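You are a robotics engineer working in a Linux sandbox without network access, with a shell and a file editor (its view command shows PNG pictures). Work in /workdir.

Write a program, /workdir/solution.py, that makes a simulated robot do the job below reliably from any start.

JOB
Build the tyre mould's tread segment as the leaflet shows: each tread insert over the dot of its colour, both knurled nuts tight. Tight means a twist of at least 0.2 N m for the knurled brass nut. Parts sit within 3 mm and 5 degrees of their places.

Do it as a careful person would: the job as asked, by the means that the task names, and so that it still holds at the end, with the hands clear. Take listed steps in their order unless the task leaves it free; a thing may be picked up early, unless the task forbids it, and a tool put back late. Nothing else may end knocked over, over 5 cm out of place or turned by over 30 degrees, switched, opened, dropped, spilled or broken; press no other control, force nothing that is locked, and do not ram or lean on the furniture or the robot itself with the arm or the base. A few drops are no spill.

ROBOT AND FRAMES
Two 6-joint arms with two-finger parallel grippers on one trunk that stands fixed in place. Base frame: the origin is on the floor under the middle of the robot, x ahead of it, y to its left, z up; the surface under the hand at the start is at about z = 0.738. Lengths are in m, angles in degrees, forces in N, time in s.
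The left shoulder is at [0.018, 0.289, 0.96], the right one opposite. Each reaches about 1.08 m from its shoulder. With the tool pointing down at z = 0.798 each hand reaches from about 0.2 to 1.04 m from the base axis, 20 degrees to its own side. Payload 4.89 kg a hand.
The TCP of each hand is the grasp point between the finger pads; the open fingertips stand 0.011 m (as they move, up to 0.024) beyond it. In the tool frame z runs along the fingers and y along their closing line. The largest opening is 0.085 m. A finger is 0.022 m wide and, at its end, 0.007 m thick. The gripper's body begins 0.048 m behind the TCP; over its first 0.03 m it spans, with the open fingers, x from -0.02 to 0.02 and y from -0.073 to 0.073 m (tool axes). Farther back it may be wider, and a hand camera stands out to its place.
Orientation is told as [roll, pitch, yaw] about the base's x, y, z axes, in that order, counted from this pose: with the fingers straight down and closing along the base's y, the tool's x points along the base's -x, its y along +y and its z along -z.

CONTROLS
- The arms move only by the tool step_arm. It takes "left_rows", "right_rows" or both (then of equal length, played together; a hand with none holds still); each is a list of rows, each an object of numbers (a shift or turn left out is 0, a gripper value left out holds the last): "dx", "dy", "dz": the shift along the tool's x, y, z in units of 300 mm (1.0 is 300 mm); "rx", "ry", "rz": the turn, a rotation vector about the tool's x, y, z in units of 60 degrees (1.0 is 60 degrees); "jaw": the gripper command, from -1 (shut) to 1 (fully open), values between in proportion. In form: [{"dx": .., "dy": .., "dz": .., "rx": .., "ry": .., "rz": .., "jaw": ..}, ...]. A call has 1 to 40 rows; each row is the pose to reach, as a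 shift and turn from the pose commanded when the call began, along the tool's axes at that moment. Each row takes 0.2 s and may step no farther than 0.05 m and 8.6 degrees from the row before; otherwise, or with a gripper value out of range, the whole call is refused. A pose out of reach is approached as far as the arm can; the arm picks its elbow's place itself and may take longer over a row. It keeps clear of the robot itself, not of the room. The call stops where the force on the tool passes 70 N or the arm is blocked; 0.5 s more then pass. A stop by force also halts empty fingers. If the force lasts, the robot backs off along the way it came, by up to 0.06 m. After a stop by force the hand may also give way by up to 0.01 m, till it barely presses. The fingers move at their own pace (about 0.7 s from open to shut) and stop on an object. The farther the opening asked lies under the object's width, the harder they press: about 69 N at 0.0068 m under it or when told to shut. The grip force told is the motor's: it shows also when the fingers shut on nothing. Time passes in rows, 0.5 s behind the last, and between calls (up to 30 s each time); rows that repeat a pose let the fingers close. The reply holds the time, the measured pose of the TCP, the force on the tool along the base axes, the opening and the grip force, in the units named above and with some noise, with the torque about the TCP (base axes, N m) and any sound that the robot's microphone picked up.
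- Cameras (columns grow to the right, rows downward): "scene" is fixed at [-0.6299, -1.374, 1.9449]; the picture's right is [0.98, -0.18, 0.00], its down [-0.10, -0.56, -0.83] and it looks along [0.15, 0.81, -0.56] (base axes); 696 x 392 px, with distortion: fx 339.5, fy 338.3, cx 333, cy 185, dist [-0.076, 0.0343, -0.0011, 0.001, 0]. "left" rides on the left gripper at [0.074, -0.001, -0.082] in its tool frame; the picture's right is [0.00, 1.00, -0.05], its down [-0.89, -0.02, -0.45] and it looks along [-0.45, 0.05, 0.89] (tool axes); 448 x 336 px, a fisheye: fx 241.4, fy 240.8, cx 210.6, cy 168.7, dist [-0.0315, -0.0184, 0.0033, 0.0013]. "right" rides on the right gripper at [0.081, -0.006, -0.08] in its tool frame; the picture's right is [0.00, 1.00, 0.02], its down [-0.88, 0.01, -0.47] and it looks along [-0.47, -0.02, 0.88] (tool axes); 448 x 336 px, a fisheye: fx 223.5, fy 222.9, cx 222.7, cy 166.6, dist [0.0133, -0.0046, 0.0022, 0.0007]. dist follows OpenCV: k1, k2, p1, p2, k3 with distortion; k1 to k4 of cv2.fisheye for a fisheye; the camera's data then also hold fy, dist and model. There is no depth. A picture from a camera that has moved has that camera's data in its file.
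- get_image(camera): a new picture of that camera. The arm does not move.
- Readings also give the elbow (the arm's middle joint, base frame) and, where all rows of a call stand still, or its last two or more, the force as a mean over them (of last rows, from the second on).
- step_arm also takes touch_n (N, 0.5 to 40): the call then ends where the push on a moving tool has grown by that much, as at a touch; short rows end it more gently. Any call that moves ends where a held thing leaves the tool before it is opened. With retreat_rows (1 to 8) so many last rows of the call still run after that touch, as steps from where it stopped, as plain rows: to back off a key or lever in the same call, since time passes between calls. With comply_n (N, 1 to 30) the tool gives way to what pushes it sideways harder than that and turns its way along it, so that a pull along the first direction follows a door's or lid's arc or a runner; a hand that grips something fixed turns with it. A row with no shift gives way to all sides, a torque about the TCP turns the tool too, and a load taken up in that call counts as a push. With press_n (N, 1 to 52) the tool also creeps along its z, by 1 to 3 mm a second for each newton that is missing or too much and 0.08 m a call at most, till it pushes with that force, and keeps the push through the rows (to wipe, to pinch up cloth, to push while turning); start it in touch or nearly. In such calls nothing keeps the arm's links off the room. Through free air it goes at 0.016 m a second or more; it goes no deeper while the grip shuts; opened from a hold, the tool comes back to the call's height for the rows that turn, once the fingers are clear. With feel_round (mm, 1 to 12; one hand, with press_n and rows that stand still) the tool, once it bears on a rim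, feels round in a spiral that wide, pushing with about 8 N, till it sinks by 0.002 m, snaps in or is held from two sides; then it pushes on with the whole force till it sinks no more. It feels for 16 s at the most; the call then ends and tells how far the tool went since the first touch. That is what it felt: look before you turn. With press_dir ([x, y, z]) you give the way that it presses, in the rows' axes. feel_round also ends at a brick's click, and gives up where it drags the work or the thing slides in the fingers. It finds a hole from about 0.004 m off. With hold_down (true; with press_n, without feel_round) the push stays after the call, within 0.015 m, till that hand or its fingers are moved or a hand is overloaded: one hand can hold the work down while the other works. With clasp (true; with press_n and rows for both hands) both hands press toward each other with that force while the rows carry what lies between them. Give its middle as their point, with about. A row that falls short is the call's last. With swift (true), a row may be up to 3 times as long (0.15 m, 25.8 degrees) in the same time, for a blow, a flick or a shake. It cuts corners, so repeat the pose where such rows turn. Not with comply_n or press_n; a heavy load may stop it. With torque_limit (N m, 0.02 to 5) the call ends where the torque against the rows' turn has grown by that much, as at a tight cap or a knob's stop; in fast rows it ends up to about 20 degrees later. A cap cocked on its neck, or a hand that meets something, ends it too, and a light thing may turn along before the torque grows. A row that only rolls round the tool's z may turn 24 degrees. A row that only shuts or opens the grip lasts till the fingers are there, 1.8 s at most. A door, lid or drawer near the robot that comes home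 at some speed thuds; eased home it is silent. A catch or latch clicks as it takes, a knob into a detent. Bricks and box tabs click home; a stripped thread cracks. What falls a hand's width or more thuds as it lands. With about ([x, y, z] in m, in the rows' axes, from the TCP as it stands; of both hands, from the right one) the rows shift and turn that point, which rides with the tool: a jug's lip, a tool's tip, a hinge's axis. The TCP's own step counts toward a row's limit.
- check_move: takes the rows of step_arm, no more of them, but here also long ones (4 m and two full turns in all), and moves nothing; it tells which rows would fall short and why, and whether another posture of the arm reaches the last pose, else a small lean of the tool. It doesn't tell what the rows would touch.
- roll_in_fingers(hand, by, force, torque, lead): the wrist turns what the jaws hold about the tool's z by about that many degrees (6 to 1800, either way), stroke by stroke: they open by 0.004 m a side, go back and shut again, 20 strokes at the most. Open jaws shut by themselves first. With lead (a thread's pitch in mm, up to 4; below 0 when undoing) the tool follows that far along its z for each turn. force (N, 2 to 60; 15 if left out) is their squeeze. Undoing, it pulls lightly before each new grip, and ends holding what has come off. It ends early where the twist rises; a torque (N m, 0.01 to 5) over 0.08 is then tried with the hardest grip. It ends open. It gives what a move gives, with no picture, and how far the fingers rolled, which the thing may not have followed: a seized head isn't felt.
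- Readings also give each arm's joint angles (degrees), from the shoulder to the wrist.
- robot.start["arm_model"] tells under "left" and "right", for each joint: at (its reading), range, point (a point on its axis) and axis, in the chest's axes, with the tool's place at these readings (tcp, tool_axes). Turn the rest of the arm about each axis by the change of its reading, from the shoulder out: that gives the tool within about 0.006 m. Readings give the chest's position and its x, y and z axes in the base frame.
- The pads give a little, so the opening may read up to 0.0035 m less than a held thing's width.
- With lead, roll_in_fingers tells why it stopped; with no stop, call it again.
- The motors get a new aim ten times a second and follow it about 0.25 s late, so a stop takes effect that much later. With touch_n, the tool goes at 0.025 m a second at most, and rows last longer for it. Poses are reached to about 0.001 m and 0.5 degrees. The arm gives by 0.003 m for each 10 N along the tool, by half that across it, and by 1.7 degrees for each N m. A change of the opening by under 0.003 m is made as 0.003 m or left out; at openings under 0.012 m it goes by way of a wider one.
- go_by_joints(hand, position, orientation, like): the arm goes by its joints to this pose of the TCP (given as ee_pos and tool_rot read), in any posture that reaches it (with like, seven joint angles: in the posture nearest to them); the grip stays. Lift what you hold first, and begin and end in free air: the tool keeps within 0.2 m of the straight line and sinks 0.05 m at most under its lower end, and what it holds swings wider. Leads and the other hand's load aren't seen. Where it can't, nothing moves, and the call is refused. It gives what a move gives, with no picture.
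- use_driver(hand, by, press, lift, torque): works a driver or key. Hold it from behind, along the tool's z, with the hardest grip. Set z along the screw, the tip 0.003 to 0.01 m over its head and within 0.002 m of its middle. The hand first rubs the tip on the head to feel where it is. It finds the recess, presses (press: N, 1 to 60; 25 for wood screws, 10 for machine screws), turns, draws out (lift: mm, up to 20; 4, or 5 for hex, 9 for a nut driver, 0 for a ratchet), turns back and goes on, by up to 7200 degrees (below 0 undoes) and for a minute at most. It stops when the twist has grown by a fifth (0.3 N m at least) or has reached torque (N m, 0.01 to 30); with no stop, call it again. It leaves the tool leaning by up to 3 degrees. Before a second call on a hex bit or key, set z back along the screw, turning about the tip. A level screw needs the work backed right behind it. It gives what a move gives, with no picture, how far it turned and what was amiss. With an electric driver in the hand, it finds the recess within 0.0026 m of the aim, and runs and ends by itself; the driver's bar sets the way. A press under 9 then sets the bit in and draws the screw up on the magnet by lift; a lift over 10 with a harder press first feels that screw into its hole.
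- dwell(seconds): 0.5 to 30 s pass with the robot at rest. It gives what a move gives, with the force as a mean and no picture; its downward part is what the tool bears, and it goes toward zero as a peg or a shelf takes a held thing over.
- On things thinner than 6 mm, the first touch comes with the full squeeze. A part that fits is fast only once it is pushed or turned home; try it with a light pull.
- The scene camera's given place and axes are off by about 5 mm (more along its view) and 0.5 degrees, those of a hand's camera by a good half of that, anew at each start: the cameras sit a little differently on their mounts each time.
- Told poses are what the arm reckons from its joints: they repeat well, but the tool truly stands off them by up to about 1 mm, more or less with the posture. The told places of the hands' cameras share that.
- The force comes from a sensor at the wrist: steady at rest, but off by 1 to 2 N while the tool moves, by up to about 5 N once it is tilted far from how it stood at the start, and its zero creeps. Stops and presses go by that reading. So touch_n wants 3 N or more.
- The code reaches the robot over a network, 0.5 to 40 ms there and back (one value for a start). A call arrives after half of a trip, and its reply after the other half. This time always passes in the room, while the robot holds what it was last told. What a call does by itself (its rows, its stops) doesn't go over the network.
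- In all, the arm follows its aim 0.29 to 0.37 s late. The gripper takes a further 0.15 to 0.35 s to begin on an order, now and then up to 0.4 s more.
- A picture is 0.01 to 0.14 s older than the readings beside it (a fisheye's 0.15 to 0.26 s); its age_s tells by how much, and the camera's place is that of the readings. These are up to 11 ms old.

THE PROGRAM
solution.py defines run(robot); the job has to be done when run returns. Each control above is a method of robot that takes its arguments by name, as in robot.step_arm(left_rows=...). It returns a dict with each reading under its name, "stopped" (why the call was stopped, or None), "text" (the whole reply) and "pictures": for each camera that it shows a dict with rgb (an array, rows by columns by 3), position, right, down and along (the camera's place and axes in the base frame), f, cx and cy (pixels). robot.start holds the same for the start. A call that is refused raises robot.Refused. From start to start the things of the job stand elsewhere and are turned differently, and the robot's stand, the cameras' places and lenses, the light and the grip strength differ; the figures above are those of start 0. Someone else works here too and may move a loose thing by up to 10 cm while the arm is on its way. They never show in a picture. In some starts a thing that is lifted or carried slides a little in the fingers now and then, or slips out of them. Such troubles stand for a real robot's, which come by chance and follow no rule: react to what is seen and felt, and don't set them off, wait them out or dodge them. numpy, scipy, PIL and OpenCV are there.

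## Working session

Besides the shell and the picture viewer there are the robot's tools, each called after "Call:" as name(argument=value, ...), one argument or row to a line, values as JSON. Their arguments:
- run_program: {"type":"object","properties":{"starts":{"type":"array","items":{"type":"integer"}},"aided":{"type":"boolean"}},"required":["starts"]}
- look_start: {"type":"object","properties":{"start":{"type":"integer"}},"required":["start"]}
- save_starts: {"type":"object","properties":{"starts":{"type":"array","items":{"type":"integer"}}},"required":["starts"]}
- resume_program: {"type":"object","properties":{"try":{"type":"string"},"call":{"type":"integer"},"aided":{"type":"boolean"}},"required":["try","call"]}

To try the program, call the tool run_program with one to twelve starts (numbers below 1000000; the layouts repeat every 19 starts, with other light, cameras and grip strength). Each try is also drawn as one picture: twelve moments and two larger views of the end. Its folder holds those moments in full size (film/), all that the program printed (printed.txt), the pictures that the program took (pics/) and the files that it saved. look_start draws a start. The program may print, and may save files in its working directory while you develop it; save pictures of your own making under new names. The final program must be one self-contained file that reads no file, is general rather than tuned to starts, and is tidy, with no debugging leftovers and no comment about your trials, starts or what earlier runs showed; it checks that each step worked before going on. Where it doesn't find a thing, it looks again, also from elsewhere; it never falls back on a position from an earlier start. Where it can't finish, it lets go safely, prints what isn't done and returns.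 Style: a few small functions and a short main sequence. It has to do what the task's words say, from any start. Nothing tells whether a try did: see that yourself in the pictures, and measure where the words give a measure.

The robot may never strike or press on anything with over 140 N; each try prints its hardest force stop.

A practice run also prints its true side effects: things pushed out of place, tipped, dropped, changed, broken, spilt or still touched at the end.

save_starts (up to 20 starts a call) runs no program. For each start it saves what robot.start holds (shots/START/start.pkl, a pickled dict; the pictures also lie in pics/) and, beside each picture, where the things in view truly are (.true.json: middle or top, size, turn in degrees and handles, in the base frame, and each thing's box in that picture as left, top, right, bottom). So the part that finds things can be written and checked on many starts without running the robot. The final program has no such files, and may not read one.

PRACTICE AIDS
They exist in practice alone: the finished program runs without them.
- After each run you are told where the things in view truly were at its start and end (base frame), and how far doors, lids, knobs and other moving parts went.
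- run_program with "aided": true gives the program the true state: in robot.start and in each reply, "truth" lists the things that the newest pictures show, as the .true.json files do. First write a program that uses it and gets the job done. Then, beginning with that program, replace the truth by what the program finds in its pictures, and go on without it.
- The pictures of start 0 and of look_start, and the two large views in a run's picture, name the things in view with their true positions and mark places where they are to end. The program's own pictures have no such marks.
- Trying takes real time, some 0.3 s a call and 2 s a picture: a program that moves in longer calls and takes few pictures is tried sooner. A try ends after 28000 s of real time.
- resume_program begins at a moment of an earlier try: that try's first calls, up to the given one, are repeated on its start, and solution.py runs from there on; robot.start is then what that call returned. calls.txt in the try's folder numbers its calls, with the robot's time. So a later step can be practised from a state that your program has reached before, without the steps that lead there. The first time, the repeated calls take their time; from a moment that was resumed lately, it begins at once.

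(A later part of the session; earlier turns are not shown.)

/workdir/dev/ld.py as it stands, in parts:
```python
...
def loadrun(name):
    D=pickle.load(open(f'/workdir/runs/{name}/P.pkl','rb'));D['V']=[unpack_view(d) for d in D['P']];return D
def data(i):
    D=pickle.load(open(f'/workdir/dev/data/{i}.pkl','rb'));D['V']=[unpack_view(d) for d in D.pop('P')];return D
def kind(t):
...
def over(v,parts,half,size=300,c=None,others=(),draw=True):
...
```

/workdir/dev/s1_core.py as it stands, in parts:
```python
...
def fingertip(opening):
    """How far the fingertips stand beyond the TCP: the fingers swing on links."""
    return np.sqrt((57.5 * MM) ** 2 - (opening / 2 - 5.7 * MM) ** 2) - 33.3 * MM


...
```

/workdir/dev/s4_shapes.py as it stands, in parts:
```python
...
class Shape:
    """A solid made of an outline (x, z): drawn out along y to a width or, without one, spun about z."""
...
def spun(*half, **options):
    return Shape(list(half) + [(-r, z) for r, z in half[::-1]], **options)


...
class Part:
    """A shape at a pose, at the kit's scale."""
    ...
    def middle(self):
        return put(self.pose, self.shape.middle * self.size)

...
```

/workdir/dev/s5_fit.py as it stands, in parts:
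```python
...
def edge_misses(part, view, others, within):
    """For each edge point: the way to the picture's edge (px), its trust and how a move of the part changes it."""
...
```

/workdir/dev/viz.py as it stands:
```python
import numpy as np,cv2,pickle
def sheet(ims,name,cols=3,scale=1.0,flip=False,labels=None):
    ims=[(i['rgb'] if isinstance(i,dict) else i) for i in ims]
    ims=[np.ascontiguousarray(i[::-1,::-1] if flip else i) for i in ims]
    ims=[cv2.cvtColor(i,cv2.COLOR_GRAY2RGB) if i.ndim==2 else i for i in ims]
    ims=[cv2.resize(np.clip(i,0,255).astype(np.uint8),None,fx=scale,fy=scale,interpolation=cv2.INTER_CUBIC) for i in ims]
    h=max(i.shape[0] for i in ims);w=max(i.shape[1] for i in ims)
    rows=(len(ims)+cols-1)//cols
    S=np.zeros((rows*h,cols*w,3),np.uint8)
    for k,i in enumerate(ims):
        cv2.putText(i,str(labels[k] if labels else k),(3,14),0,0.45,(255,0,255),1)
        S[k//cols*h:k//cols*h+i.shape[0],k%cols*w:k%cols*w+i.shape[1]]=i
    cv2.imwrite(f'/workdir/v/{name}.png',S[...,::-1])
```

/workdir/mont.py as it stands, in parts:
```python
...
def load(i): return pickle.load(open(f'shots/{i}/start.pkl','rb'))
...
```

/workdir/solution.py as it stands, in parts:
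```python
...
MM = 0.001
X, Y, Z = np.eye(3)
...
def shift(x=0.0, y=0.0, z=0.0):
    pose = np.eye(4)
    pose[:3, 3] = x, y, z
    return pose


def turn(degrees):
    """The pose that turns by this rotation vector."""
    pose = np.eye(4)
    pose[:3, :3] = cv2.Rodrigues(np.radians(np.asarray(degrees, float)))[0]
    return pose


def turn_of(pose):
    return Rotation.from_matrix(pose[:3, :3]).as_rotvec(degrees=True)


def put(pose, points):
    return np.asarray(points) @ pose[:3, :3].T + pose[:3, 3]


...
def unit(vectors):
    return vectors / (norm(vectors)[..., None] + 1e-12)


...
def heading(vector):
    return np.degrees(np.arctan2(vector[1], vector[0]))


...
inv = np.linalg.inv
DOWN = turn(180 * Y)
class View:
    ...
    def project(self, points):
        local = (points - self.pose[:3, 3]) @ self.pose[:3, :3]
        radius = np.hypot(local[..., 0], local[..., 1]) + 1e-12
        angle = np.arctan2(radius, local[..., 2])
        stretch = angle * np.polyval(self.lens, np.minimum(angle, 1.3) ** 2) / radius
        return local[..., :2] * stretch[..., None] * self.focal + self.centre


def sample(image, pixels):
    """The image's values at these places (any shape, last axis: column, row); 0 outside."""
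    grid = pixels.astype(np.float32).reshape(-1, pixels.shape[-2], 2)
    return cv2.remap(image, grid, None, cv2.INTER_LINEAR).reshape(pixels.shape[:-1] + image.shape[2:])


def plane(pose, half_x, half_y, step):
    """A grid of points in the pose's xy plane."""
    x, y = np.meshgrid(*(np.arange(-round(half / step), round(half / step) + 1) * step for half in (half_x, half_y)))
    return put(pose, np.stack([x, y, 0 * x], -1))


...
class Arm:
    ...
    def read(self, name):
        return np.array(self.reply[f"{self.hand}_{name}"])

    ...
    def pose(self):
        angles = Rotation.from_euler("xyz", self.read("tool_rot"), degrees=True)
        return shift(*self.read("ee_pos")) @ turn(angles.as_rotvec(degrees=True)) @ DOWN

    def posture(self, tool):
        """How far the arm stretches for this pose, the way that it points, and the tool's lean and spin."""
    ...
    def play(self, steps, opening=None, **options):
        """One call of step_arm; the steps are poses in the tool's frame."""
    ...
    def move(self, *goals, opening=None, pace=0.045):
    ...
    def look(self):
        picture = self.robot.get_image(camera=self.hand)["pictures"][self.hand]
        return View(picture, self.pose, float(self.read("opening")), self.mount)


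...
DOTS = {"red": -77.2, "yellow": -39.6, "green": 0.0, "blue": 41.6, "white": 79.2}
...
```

View /workdir/v/a.png

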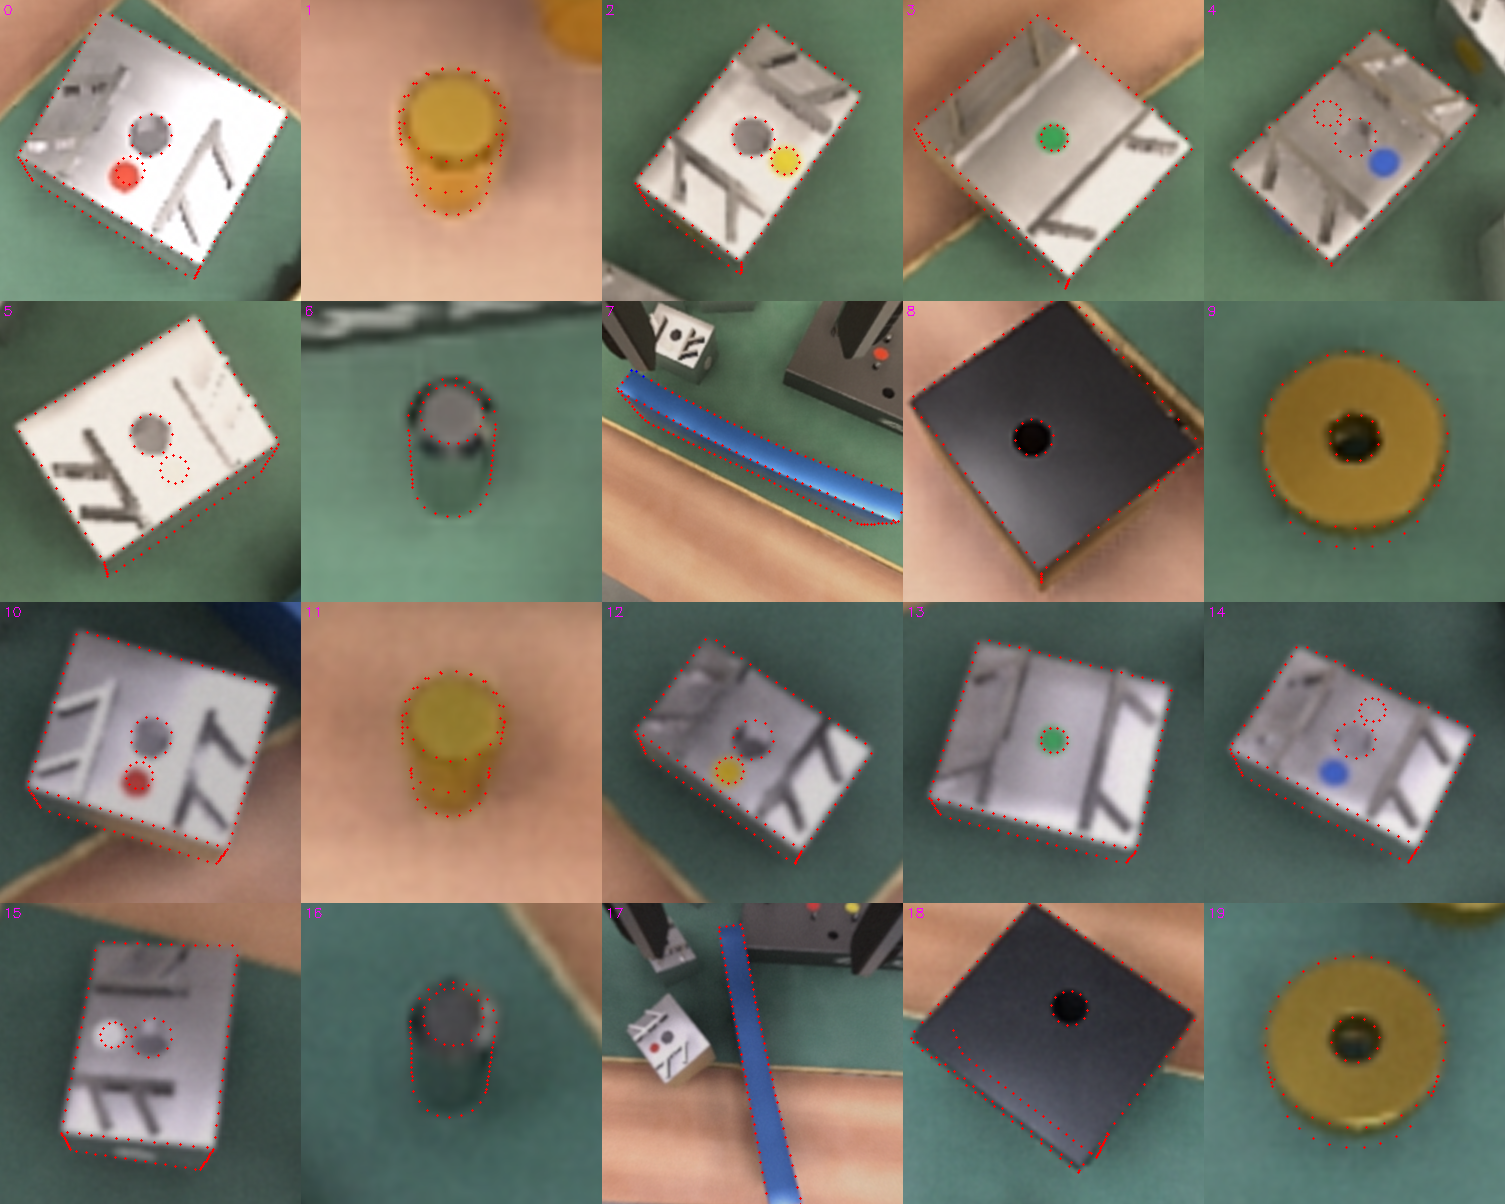

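```bash
cd /workdir/dev; cat > x_common.py <<'E'
import pickle,time
np.set_printoptions(precision=2,suppress=True,linewidth=170)
def eye(point, distance, spin, lean=0.0):
    return shift(*point) @ turn(spin * Z) @ turn(lean * Y) @ DOWN @ shift(0.31 * distance - 0.08, 0, 0.083 - 0.95 * distance)
def pack(v,**kw):
    d={k:v.__dict__[k] for k in ('focal','centre','lens','told','tool','opening','pose')};d['rgb']=v.rgb.astype(np.uint8);d.update(kw);return d
def kind(t):
    n=t['name'].split()[-1]
    return t['name'].split('-')[0] if n=='insert' else n
def true_part(t,k):
    kd=kind(t);sh=SHAPES[kd]
    return Part(kd,shift(*t['centre'][:2],t['foot_top_z'][0])@turn(t['yaw']*Z)@shift(*-sh.middle[:2]*k*MM),k)
def six(T): return np.append(T[:3,3]*1000,turn_of(T)).round(1)
park=lambda a: shift(0.35,0.6*a.sign,1.05)@DOWN
def up(T,h): return shift(z=h)@T
LOG=open('log.txt','w')
def log(*a): print(*a,file=LOG,flush=True)
E
cat > mkx.py <<'E'
import sys,glob,pickle,numpy as np
i=int(sys.argv[2]);D=pickle.load(open(f'data/{i}.pkl','rb'))
s=''.join(open(f).read() for f in sorted(glob.glob('s[1-5]*.py')))+open('x_common.py').read()
s+='CAL='+repr({h:[c[0].tolist(),c[1].tolist(),float(c[2])] for h,c in D['cal'].items()})+'\nTRUTH='+repr(D['truth'])+'\n'
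open('../solution.py','w').write(s+open(sys.argv[1]).read())
E
cat > x_show.py <<'E'
def run(robot):
    L,R=Arm(robot,'left'),Arm(robot,'right');P=[]
    for a in (L,R): a.mount=np.array(CAL[a.hand][0]);a.B=np.array(CAL[a.hand][1])
    B=L.B;k=CAL['left'][2];f=heading(B[:,1])
    R.move(park(R))
    G=B@shift(-.085,-.04,.04)@turn(90*Z)@DOWN
    L.move(up(G,.05),G,opening=0.01)
    for i in range(4):
        log('hold',six(inv(G)@L.pose),L.read('ft_force'),L.read('opening'));L.play([np.eye(4)]*3)
    for d in (.0003,.0003,.0003,-.0003,-.0003,-.0003):
        L.play([shift(d)]*3);log('step',d,six(inv(G)@L.pose))
    for i in range(3):
        L.move(G);log('again',six(inv(G)@L.pose))
    log(L.play([shift(z=.001*i) for i in range(1,25)],touch_n=4),six(inv(B)@L.pose),L.read('ft_force'));L.play([np.eye(4)]*3);log(six(inv(B)@L.pose),L.reply['text'])
    L.move(up(G,.1),opening=.085)
    for kd,w,h in (('green',54,6),('red',54,10),('blue',54,10),('plate',18,25),('pin',12,19),('dowel',10,20),('clamp',52,25),('nut',30,8)):
        t=[t for t in TRUTH if kind(t)==kd];t=min(t,key=lambda t:t['centre'][1])
        a,b=(L,R) if put(inv(B),t['centre'])[0]<0 else (R,L)
        b.move(park(b))
        p=true_part(t,k);V=[]
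        for s in (-35,35):
            a.move(up(a.pose,.02),up(eye(p.middle,.19,f+s),.03),eye(p.middle,.19,f+s));V.append(a.look())
        p=fit(p,V,[3,3,.5,.01,.01,3])
        if not p.shape.width: p=p.at(shift(*p.pose[:3,3])@turn(f*Z))
        W=w*k*MM
        G=min((p.pose@shift(0,0,h*MM+fingertip(W))@turn(s*Z)@DOWN for s in (0,180)),key=lambda T:abs(a.posture(T)[3]-a.posture(T)[1]))
        a.move(up(G,.08),opening=W+.016);a.move(G,pace=.012);P.append(pack(a.look(),tag=kd+' pre'))
        a.play([np.eye(4)],opening=0);log(kd,'grip',a.read('opening'),W,a.read('finger_force'),a.read('ft_force'),six(inv(G)@a.pose))
        hold=inv(a.pose)@p.pose
        a.move(up(G,.12));P.append(pack(a.look(),tag=kd+' held',part=a.pose@hold,kind=kd));log(a.read('opening'),a.read('ft_force'))
        C=np.array([.42,0.05,.98])
        for l in (0,25,55):
            T=shift(*C)@turn(-a.sign*l*X)@DOWN@shift(z=-.03)
            a.move(T);part=a.pose@hold
            E=eye(C,.155,-90*b.sign,-72)
            if l==0: b.move(shift(y=.15*b.sign)@E,E)
            P.append(pack(b.look(),tag=kd+' show',part=part,kind=kd,holder=a.pose,hopen=float(a.read('opening'))))
        b.move(shift(y=.15*b.sign)@E,park(b))
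        a.move(up(G,.12),up(G,.02));a.move(up(G,.0005),pace=.005);a.play([np.eye(4)],opening=W+.016);a.move(up(G,.12));a.move(up(G,.2),opening=.085)
        pickle.dump(dict(P=P),open('P.pkl','wb'))
E
python3 mkx.py x_show.py 16
```

```text
(no output)
```

Call:
run_program(
  starts=[16],
  aided=true,
)

```text
start 16: the program ran to its end; ended at 426 s after 210 calls; force stops 0; side effects: none; picture: runs/008_start16/film.png
truly, at the start (base frame, m): red-dot tread insert middle [0.383, 0.297, 0.763], turned 139.0 degrees; brass stud pin middle [0.402, -0.172, 0.747], turned 67.0 degrees; yellow-dot tread insert middle [0.408, 0.425, 0.76], turned 106.0 degrees; brass stud pin middle [0.391, 0.082, 0.747], turned -4.0 degrees; green-dot tread insert middle [0.564, 0.329, 0.758], turned 150.0 degrees; blue-dot tread insert middle [0.468, 0.328, 0.76], turned 132.0 degrees; brass stud pin middle [0.377, -0.128, 0.747], turned 153.0 degrees; white-dot tread insert middle [0.57, 0.42, 0.763], turned -75.0 degrees; brass stud pin middle [0.615, -0.056, 0.758], turned -8.0 degrees; steel dowel middle [0.643, 0.053, 0.759], turned 118.0 degrees; steel dowel middle [0.672, -0.156, 0.759], turned 174.0 degrees; steel dowel middle [0.634, 0.118, 0.759], turned 71.0 degrees; blue shoulder plate middle [0.384, 0.235, 0.769], turned -159.0 degrees; black end clamp middle [0.668, -0.047, 0.767], turned -18.0 degrees; blue shoulder plate middle [0.397, -0.032, 0.758], turned 101.0 degrees; black end clamp middle [0.745, -0.169, 0.755], turned 16.0 degrees
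truly, at the end (base frame, m): red-dot tread insert middle [0.383, 0.297, 0.763], turned 140.0 degrees; brass stud pin middle [0.403, -0.172, 0.747], turned 67.0 degrees; yellow-dot tread insert middle [0.408, 0.425, 0.76], turned 106.0 degrees; brass stud pin middle [0.391, 0.082, 0.747], turned -4.0 degrees; green-dot tread insert middle [0.565, 0.329, 0.758], turned 150.0 degrees; blue-dot tread insert middle [0.468, 0.327, 0.76], turned 132.0 degrees; brass stud pin middle [0.377, -0.128, 0.747], turned 153.0 degrees; white-dot tread insert middle [0.57, 0.42, 0.763], turned -75.0 degrees; brass stud pin middle [0.615, -0.056, 0.758], turned -8.0 degrees; steel dowel middle [0.643, 0.053, 0.759], turned 118.0 degrees; steel dowel middle [0.672, -0.156, 0.759], turned 175.0 degrees; steel dowel middle [0.695, -0.106, 0.747], turned 118.0 degrees; steel dowel middle [0.634, 0.118, 0.759], turned 71.0 degrees; blue shoulder plate middle [0.384, 0.235, 0.769], turned -159.0 degrees; black end clamp middle [0.668, -0.047, 0.767], turned -18.0 degrees; blue shoulder plate middle [0.398, -0.032, 0.758], turned 101.0 degrees
```

```bash
cd /workdir/dev; grep -v -e ^right_ -e chest ../runs/008_start16/log.txt; cat > t7.py <<'E'
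from ld import *
D=loadrun('008_start16');k=.963;ims=[];lab=[]
for v in D['V']:
    if 'pre' in v.tag: continue
    p=Part(v.kind,v.part,k)
    ims.append(over(v,[p],{'plate':.11,'pin':.022,'dowel':.022,'nut':.025}.get(v.kind,.04),200,draw=False));lab.append(v.tag)
sheet(ims,'a',8,labels=lab)
E
python3 t7.py
```

```text
hold [ 0.4 -0.2 -0.  -0.1 -0.1  0.3] [0.1 0.1 0.6] 0.0105
hold [ 0.4 -0.2 -0.1 -0.1 -0.1  0.3] [0.1 0.2 0.8] 0.0105
hold [ 0.4 -0.2 -0.  -0.1 -0.1  0.3] [0.2 0.3 0.5] 0.0105
hold [ 0.4 -0.2 -0.  -0.1 -0.1  0.3] [0.2 0.1 0.6] 0.0105
step 0.0003 [ 0.4 -0.2 -0.  -0.1 -0.1  0.3]
step 0.0003 [ 0.4 -0.2 -0.  -0.1 -0.1  0.3]
step 0.0003 [ 1.3 -0.1 -0.1 -0.1 -0.1  0.3]
step -0.0003 [ 1.3 -0.1 -0.  -0.1 -0.1  0.3]
step -0.0003 [ 0.3 -0.2 -0.  -0.1 -0.1  0.3]
step -0.0003 [ 0.3 -0.2 -0.  -0.1 -0.1  0.3]
again [ 0.3 -0.2 -0.  -0.1 -0.1 -0.2]
again [-0.8  0.8 -0.1  0.4  0.4 -0.2]
again [ 0.4 -0.2  0.1 -0.1 -0.1  0.3]
stopped in row 19 (left hand): the force on the tool changed by as much as was asked; the commanded pose now lies on the row's line, as far along as the tool got [ -84.5  -40.3   24.2 -127.   127.6    0.2] [-0.2  1.2  0.3]
[ -84.5  -40.3   24.2 -127.   127.6    0.2] time_s: 30.0
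left_ee_pos: [0.4955, 0.21, 0.7905]
left_tool_rot: [0.1, -0.1, 7.3]
left_ft_force: [-0.4, 0.9, 0.0]
left_mean force: [-0.28, 1.0, 0.14]
left_moment: [-0.12, -0.05, 0.02]
left_opening: 0.0105
left_finger_force: 0.1
left_joint angles: [9.7, 20.3, 0.0, 126.1, 146.4, 90.1, 17.0]
left_elbow: [0.2042, 0.3879, 1.3589]
left joints allow a turn about the tool's z of: [190.0, -150.0]
green grip 0.052 0.05199100386670292 92.0 [-0.5  0.3  0.3] [ 0.1  0.1 -0.1  0.1 -0.1 -0.1]
0.052 [ 0.2  0.9 -1.4]
red grip 0.052 0.05199100386670292 92.0 [-0.4  0.4  0.8] [ 0.3 -0.2 -0.4  0.   0.1 -0. ]
0.052 [ 0.2  0.5 -1.9]
blue grip 0.052 0.05199100386670292 92.1 [-0.4  0.9  0.6] [ 0.2 -0.7 -0.2  0.1 -0.  -0. ]
0.052 [-0.4  0.5 -1. ]
plate grip 0.0173 0.01733033462223431 94.6 [-0.5 -0.2  0.8] [-0.1  0.9 -0.3 -0.3 -0.1 -0.1]
0.0173 [ 0.2 -0.3 -2.8]
pin grip 0.0115 0.011553556414822872 94.9 [ 0.2 -0.6  0.9] [ 0.6  0.4 -0.5  0.2  0.3 -0. ]
0.0115 [ 0.1 -0.7 -0.1]
dowel grip 0.0095 0.00962796367901906 95.0 [ 0.3 -0.6  1. ] [-0.1 -0.4  0.5  0.1  0.3  0.2]
0.0095 [ 0.4 -0.6  0.1]
clamp grip 0.05 0.05006541113089911 92.8 [ 0.2 -0.7  0.8] [-0.2  0.8  0.6  0.1 -0.1 -0.1]
0.05 [-0.4 -0.2 -1.8]
nut grip 0.0267 0.02888389103705718 94.3 [ 0.2 -0.1  0.9] [ 0.1 -0.1 -0.3 -0.  -0.2 -0. ]
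0.0267 [ 0.4 -0.5 -0.1]
```

View /workdir/v/a.png

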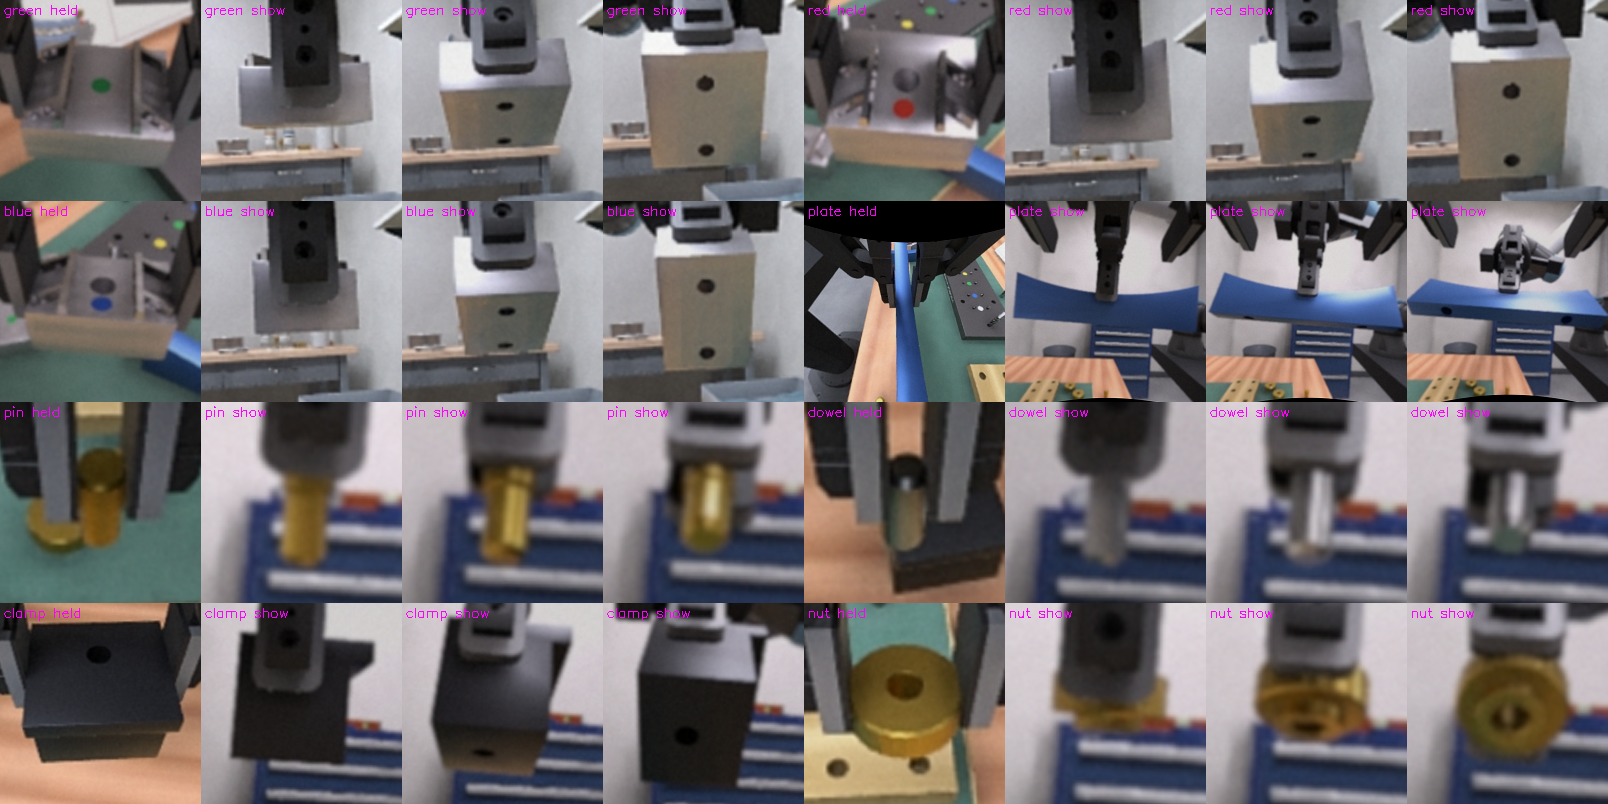

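```bash
cd /workdir/dev
cat > t8.py <<'E'
from ld import *
from scipy.optimize import minimize
inst={}
for i in range(19):
    D=data(i);k=D['k']
    for t in D['truth']:
        if kind(t) not in SHAPES or t['tilt']>1: continue
        V=[v for v in D['V'] if v.tag=='close' and v.thing['centre']==t['centre']]
        if not V: continue
        B=D['cal'][V[0].hand][1];z=B[2,3]-(22 if t['foot_top_z'][0]>B[2,3]-.028 else 34)*k*MM
        p=true_part(t,k);p.pose[2,3]=z
        inst.setdefault(kind(t),[]).append([p,V,[3,3,.01,.01,.01,2]])
S=loadrun('008_start16')
def ins(c,l):
    def b(q):
        place=DOTS[c];tr=lambda x:q[0]+q[1]*x/20+x*x/660
        top=[(x,tr(x)) for x in np.linspace(l/2,-l/2,5)]
        marks=[(q[2],q[3])]+[(q[5],q[4])]*(c!='green')
        return Shape([(-l/2,0),(l/2,0)]+top,54,[(np.array([x,0,tr(x)+q[6]]),r,unit(Z-q[1]/20*X)) for x,r in marks])
    return b,[21+DOTS[c]**2/660,DOTS[c]/330*20,DOT_SHIFT[c],3.5,5.3,0,0]
M={c:ins(c,l) for c,l in zip(DOTS,(42,32,46,36,38))}
M.update(pin=(lambda q:spun((q[0]-1.2,0),(q[0],1.5),(q[0],q[1]),(6,q[1]),(6,27-q[2]),(6-q[3],27),spacing=2),[5,16,1,.7]),
 dowel=(lambda q:spun((q[0],0),(5,q[1]),(5,28-q[2]),(q[3],28),spacing=2),[3.5,2,2,3.5]),
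 plate=(lambda q:Shape([(-q[0],0),(q[0],0)]+[(x,q[1]+(q[2]-q[1])*(x/q[0])**2) for x in np.linspace(q[0],-q[0],13)],18,spacing=5),[98.2,35.4,50]),
 clamp=(lambda q:Shape([(-q[0],0),(q[1],0),(q[1],q[3]),(-q[2],q[3]),(-q[2],q[4]),(-q[0],q[5])],52,[(q[3]*Z,q[6],Z),(0*Z,q[6],-Z)]),[19.5,19.5,28.5,44.5,35,31,4.5]),
 nut=(lambda q:spun((q[0],0),(q[0],q[1]),(q[2],q[1]),(q[2],q[3]),rings=[(q[3]*Z,q[4],Z),(0*Z,q[4],-Z)]),[9,5,14.5,15,4.3]))
def cost(sh,I):
    c=0;n=0
    for p,V,fr in I:
        q=Part(p.kind,p.pose,p.scale,sh)
        for v in V:
            r=edge_misses(q,v,(),2);w=5 if fr[2]>1 else 1;c+=w*(r[:,1]*np.exp(-r[:,0]**2/1.0)).sum();n+=w*len(r)
    return -c/n
out={}
for kd,(b,q) in M.items():
    I=inst[kd][:16];q=np.array(q,float)
    Vs=[v for v in S['V'] if getattr(v,'kind','')==kd]
    for v in Vs: I.append([Part(kd,v.part,.963),[v],[1.1,1.1,1.1,.5,.5,.5]])
    for it in range(4):
        sh=b(q)
        for e in I: e[0]=fit(Part(kd,e[0].pose,e[0].scale,sh),e[1],e[2],reaches=(3,2))
        for j in range(len(q)):
            d=np.eye(len(q))[j]*(1.0 if it<2 else .4);c=[cost(b(q+s*d),I) for s in(-1,0,1)]
            den=c[0]-2*c[1]+c[2];s=np.clip((c[0]-c[2])/(2*den),-1,1) if den>1e-5 else np.argmin(np.array(c)+[1e-6,0,1e-6])-1
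            q=q+s*d
    print(kd,q,round(c[1],3),flush=True);out[kd]=I
ims=[]
for c in DOTS:
  for dz in (0,3):
    A=[]
    for p,V,fr in out[c]:
        if fr[2]>1: continue
        G=plane(np.eye(4),30,30,.2);G[...,2]=21+(G[...,0]+DOTS[c])**2/660+dz
        for v in V:
            im=sample(v.rgb,v.project(put(p.pose,G*p.size))).mean(-1);g=abs(im-cv2.medianBlur(im.astype(np.uint8),31))/(im.mean());A.append(g)
    ims.append(np.mean(A,0)[::-1]*1200)
sheet([i.astype(np.float32) for i in ims[::2]+ims[1::2]],'a',5)
E
python3 t8.py
```

```text
red [29.76 -4.97 11.98  3.65  5.11  0.07  0.43] -0.711
yellow [22.44 -2.43 10.49  3.59  5.05  0.01  0.52] -0.718
green [20.11 -0.02 -0.05  3.63  5.3   0.    0.73] -0.7
blue [22.95  2.75 -8.87  4.18  5.04 -0.01 -0.07] -0.641
white [ 30.05   5.19 -11.56   3.95   5.14  -0.05   0.5 ] -0.691
pin [ 4.72 15.73  1.72  0.66] -0.568
dowel [3.33 1.73 4.09 3.67] -0.526
plate [97.99 33.16 49.58] -0.72
clamp [20.39 19.19 28.2  43.94 36.68 30.27  3.33] -0.696
nut [ 8.91  4.07 14.56 14.38  4.17] -0.602
```

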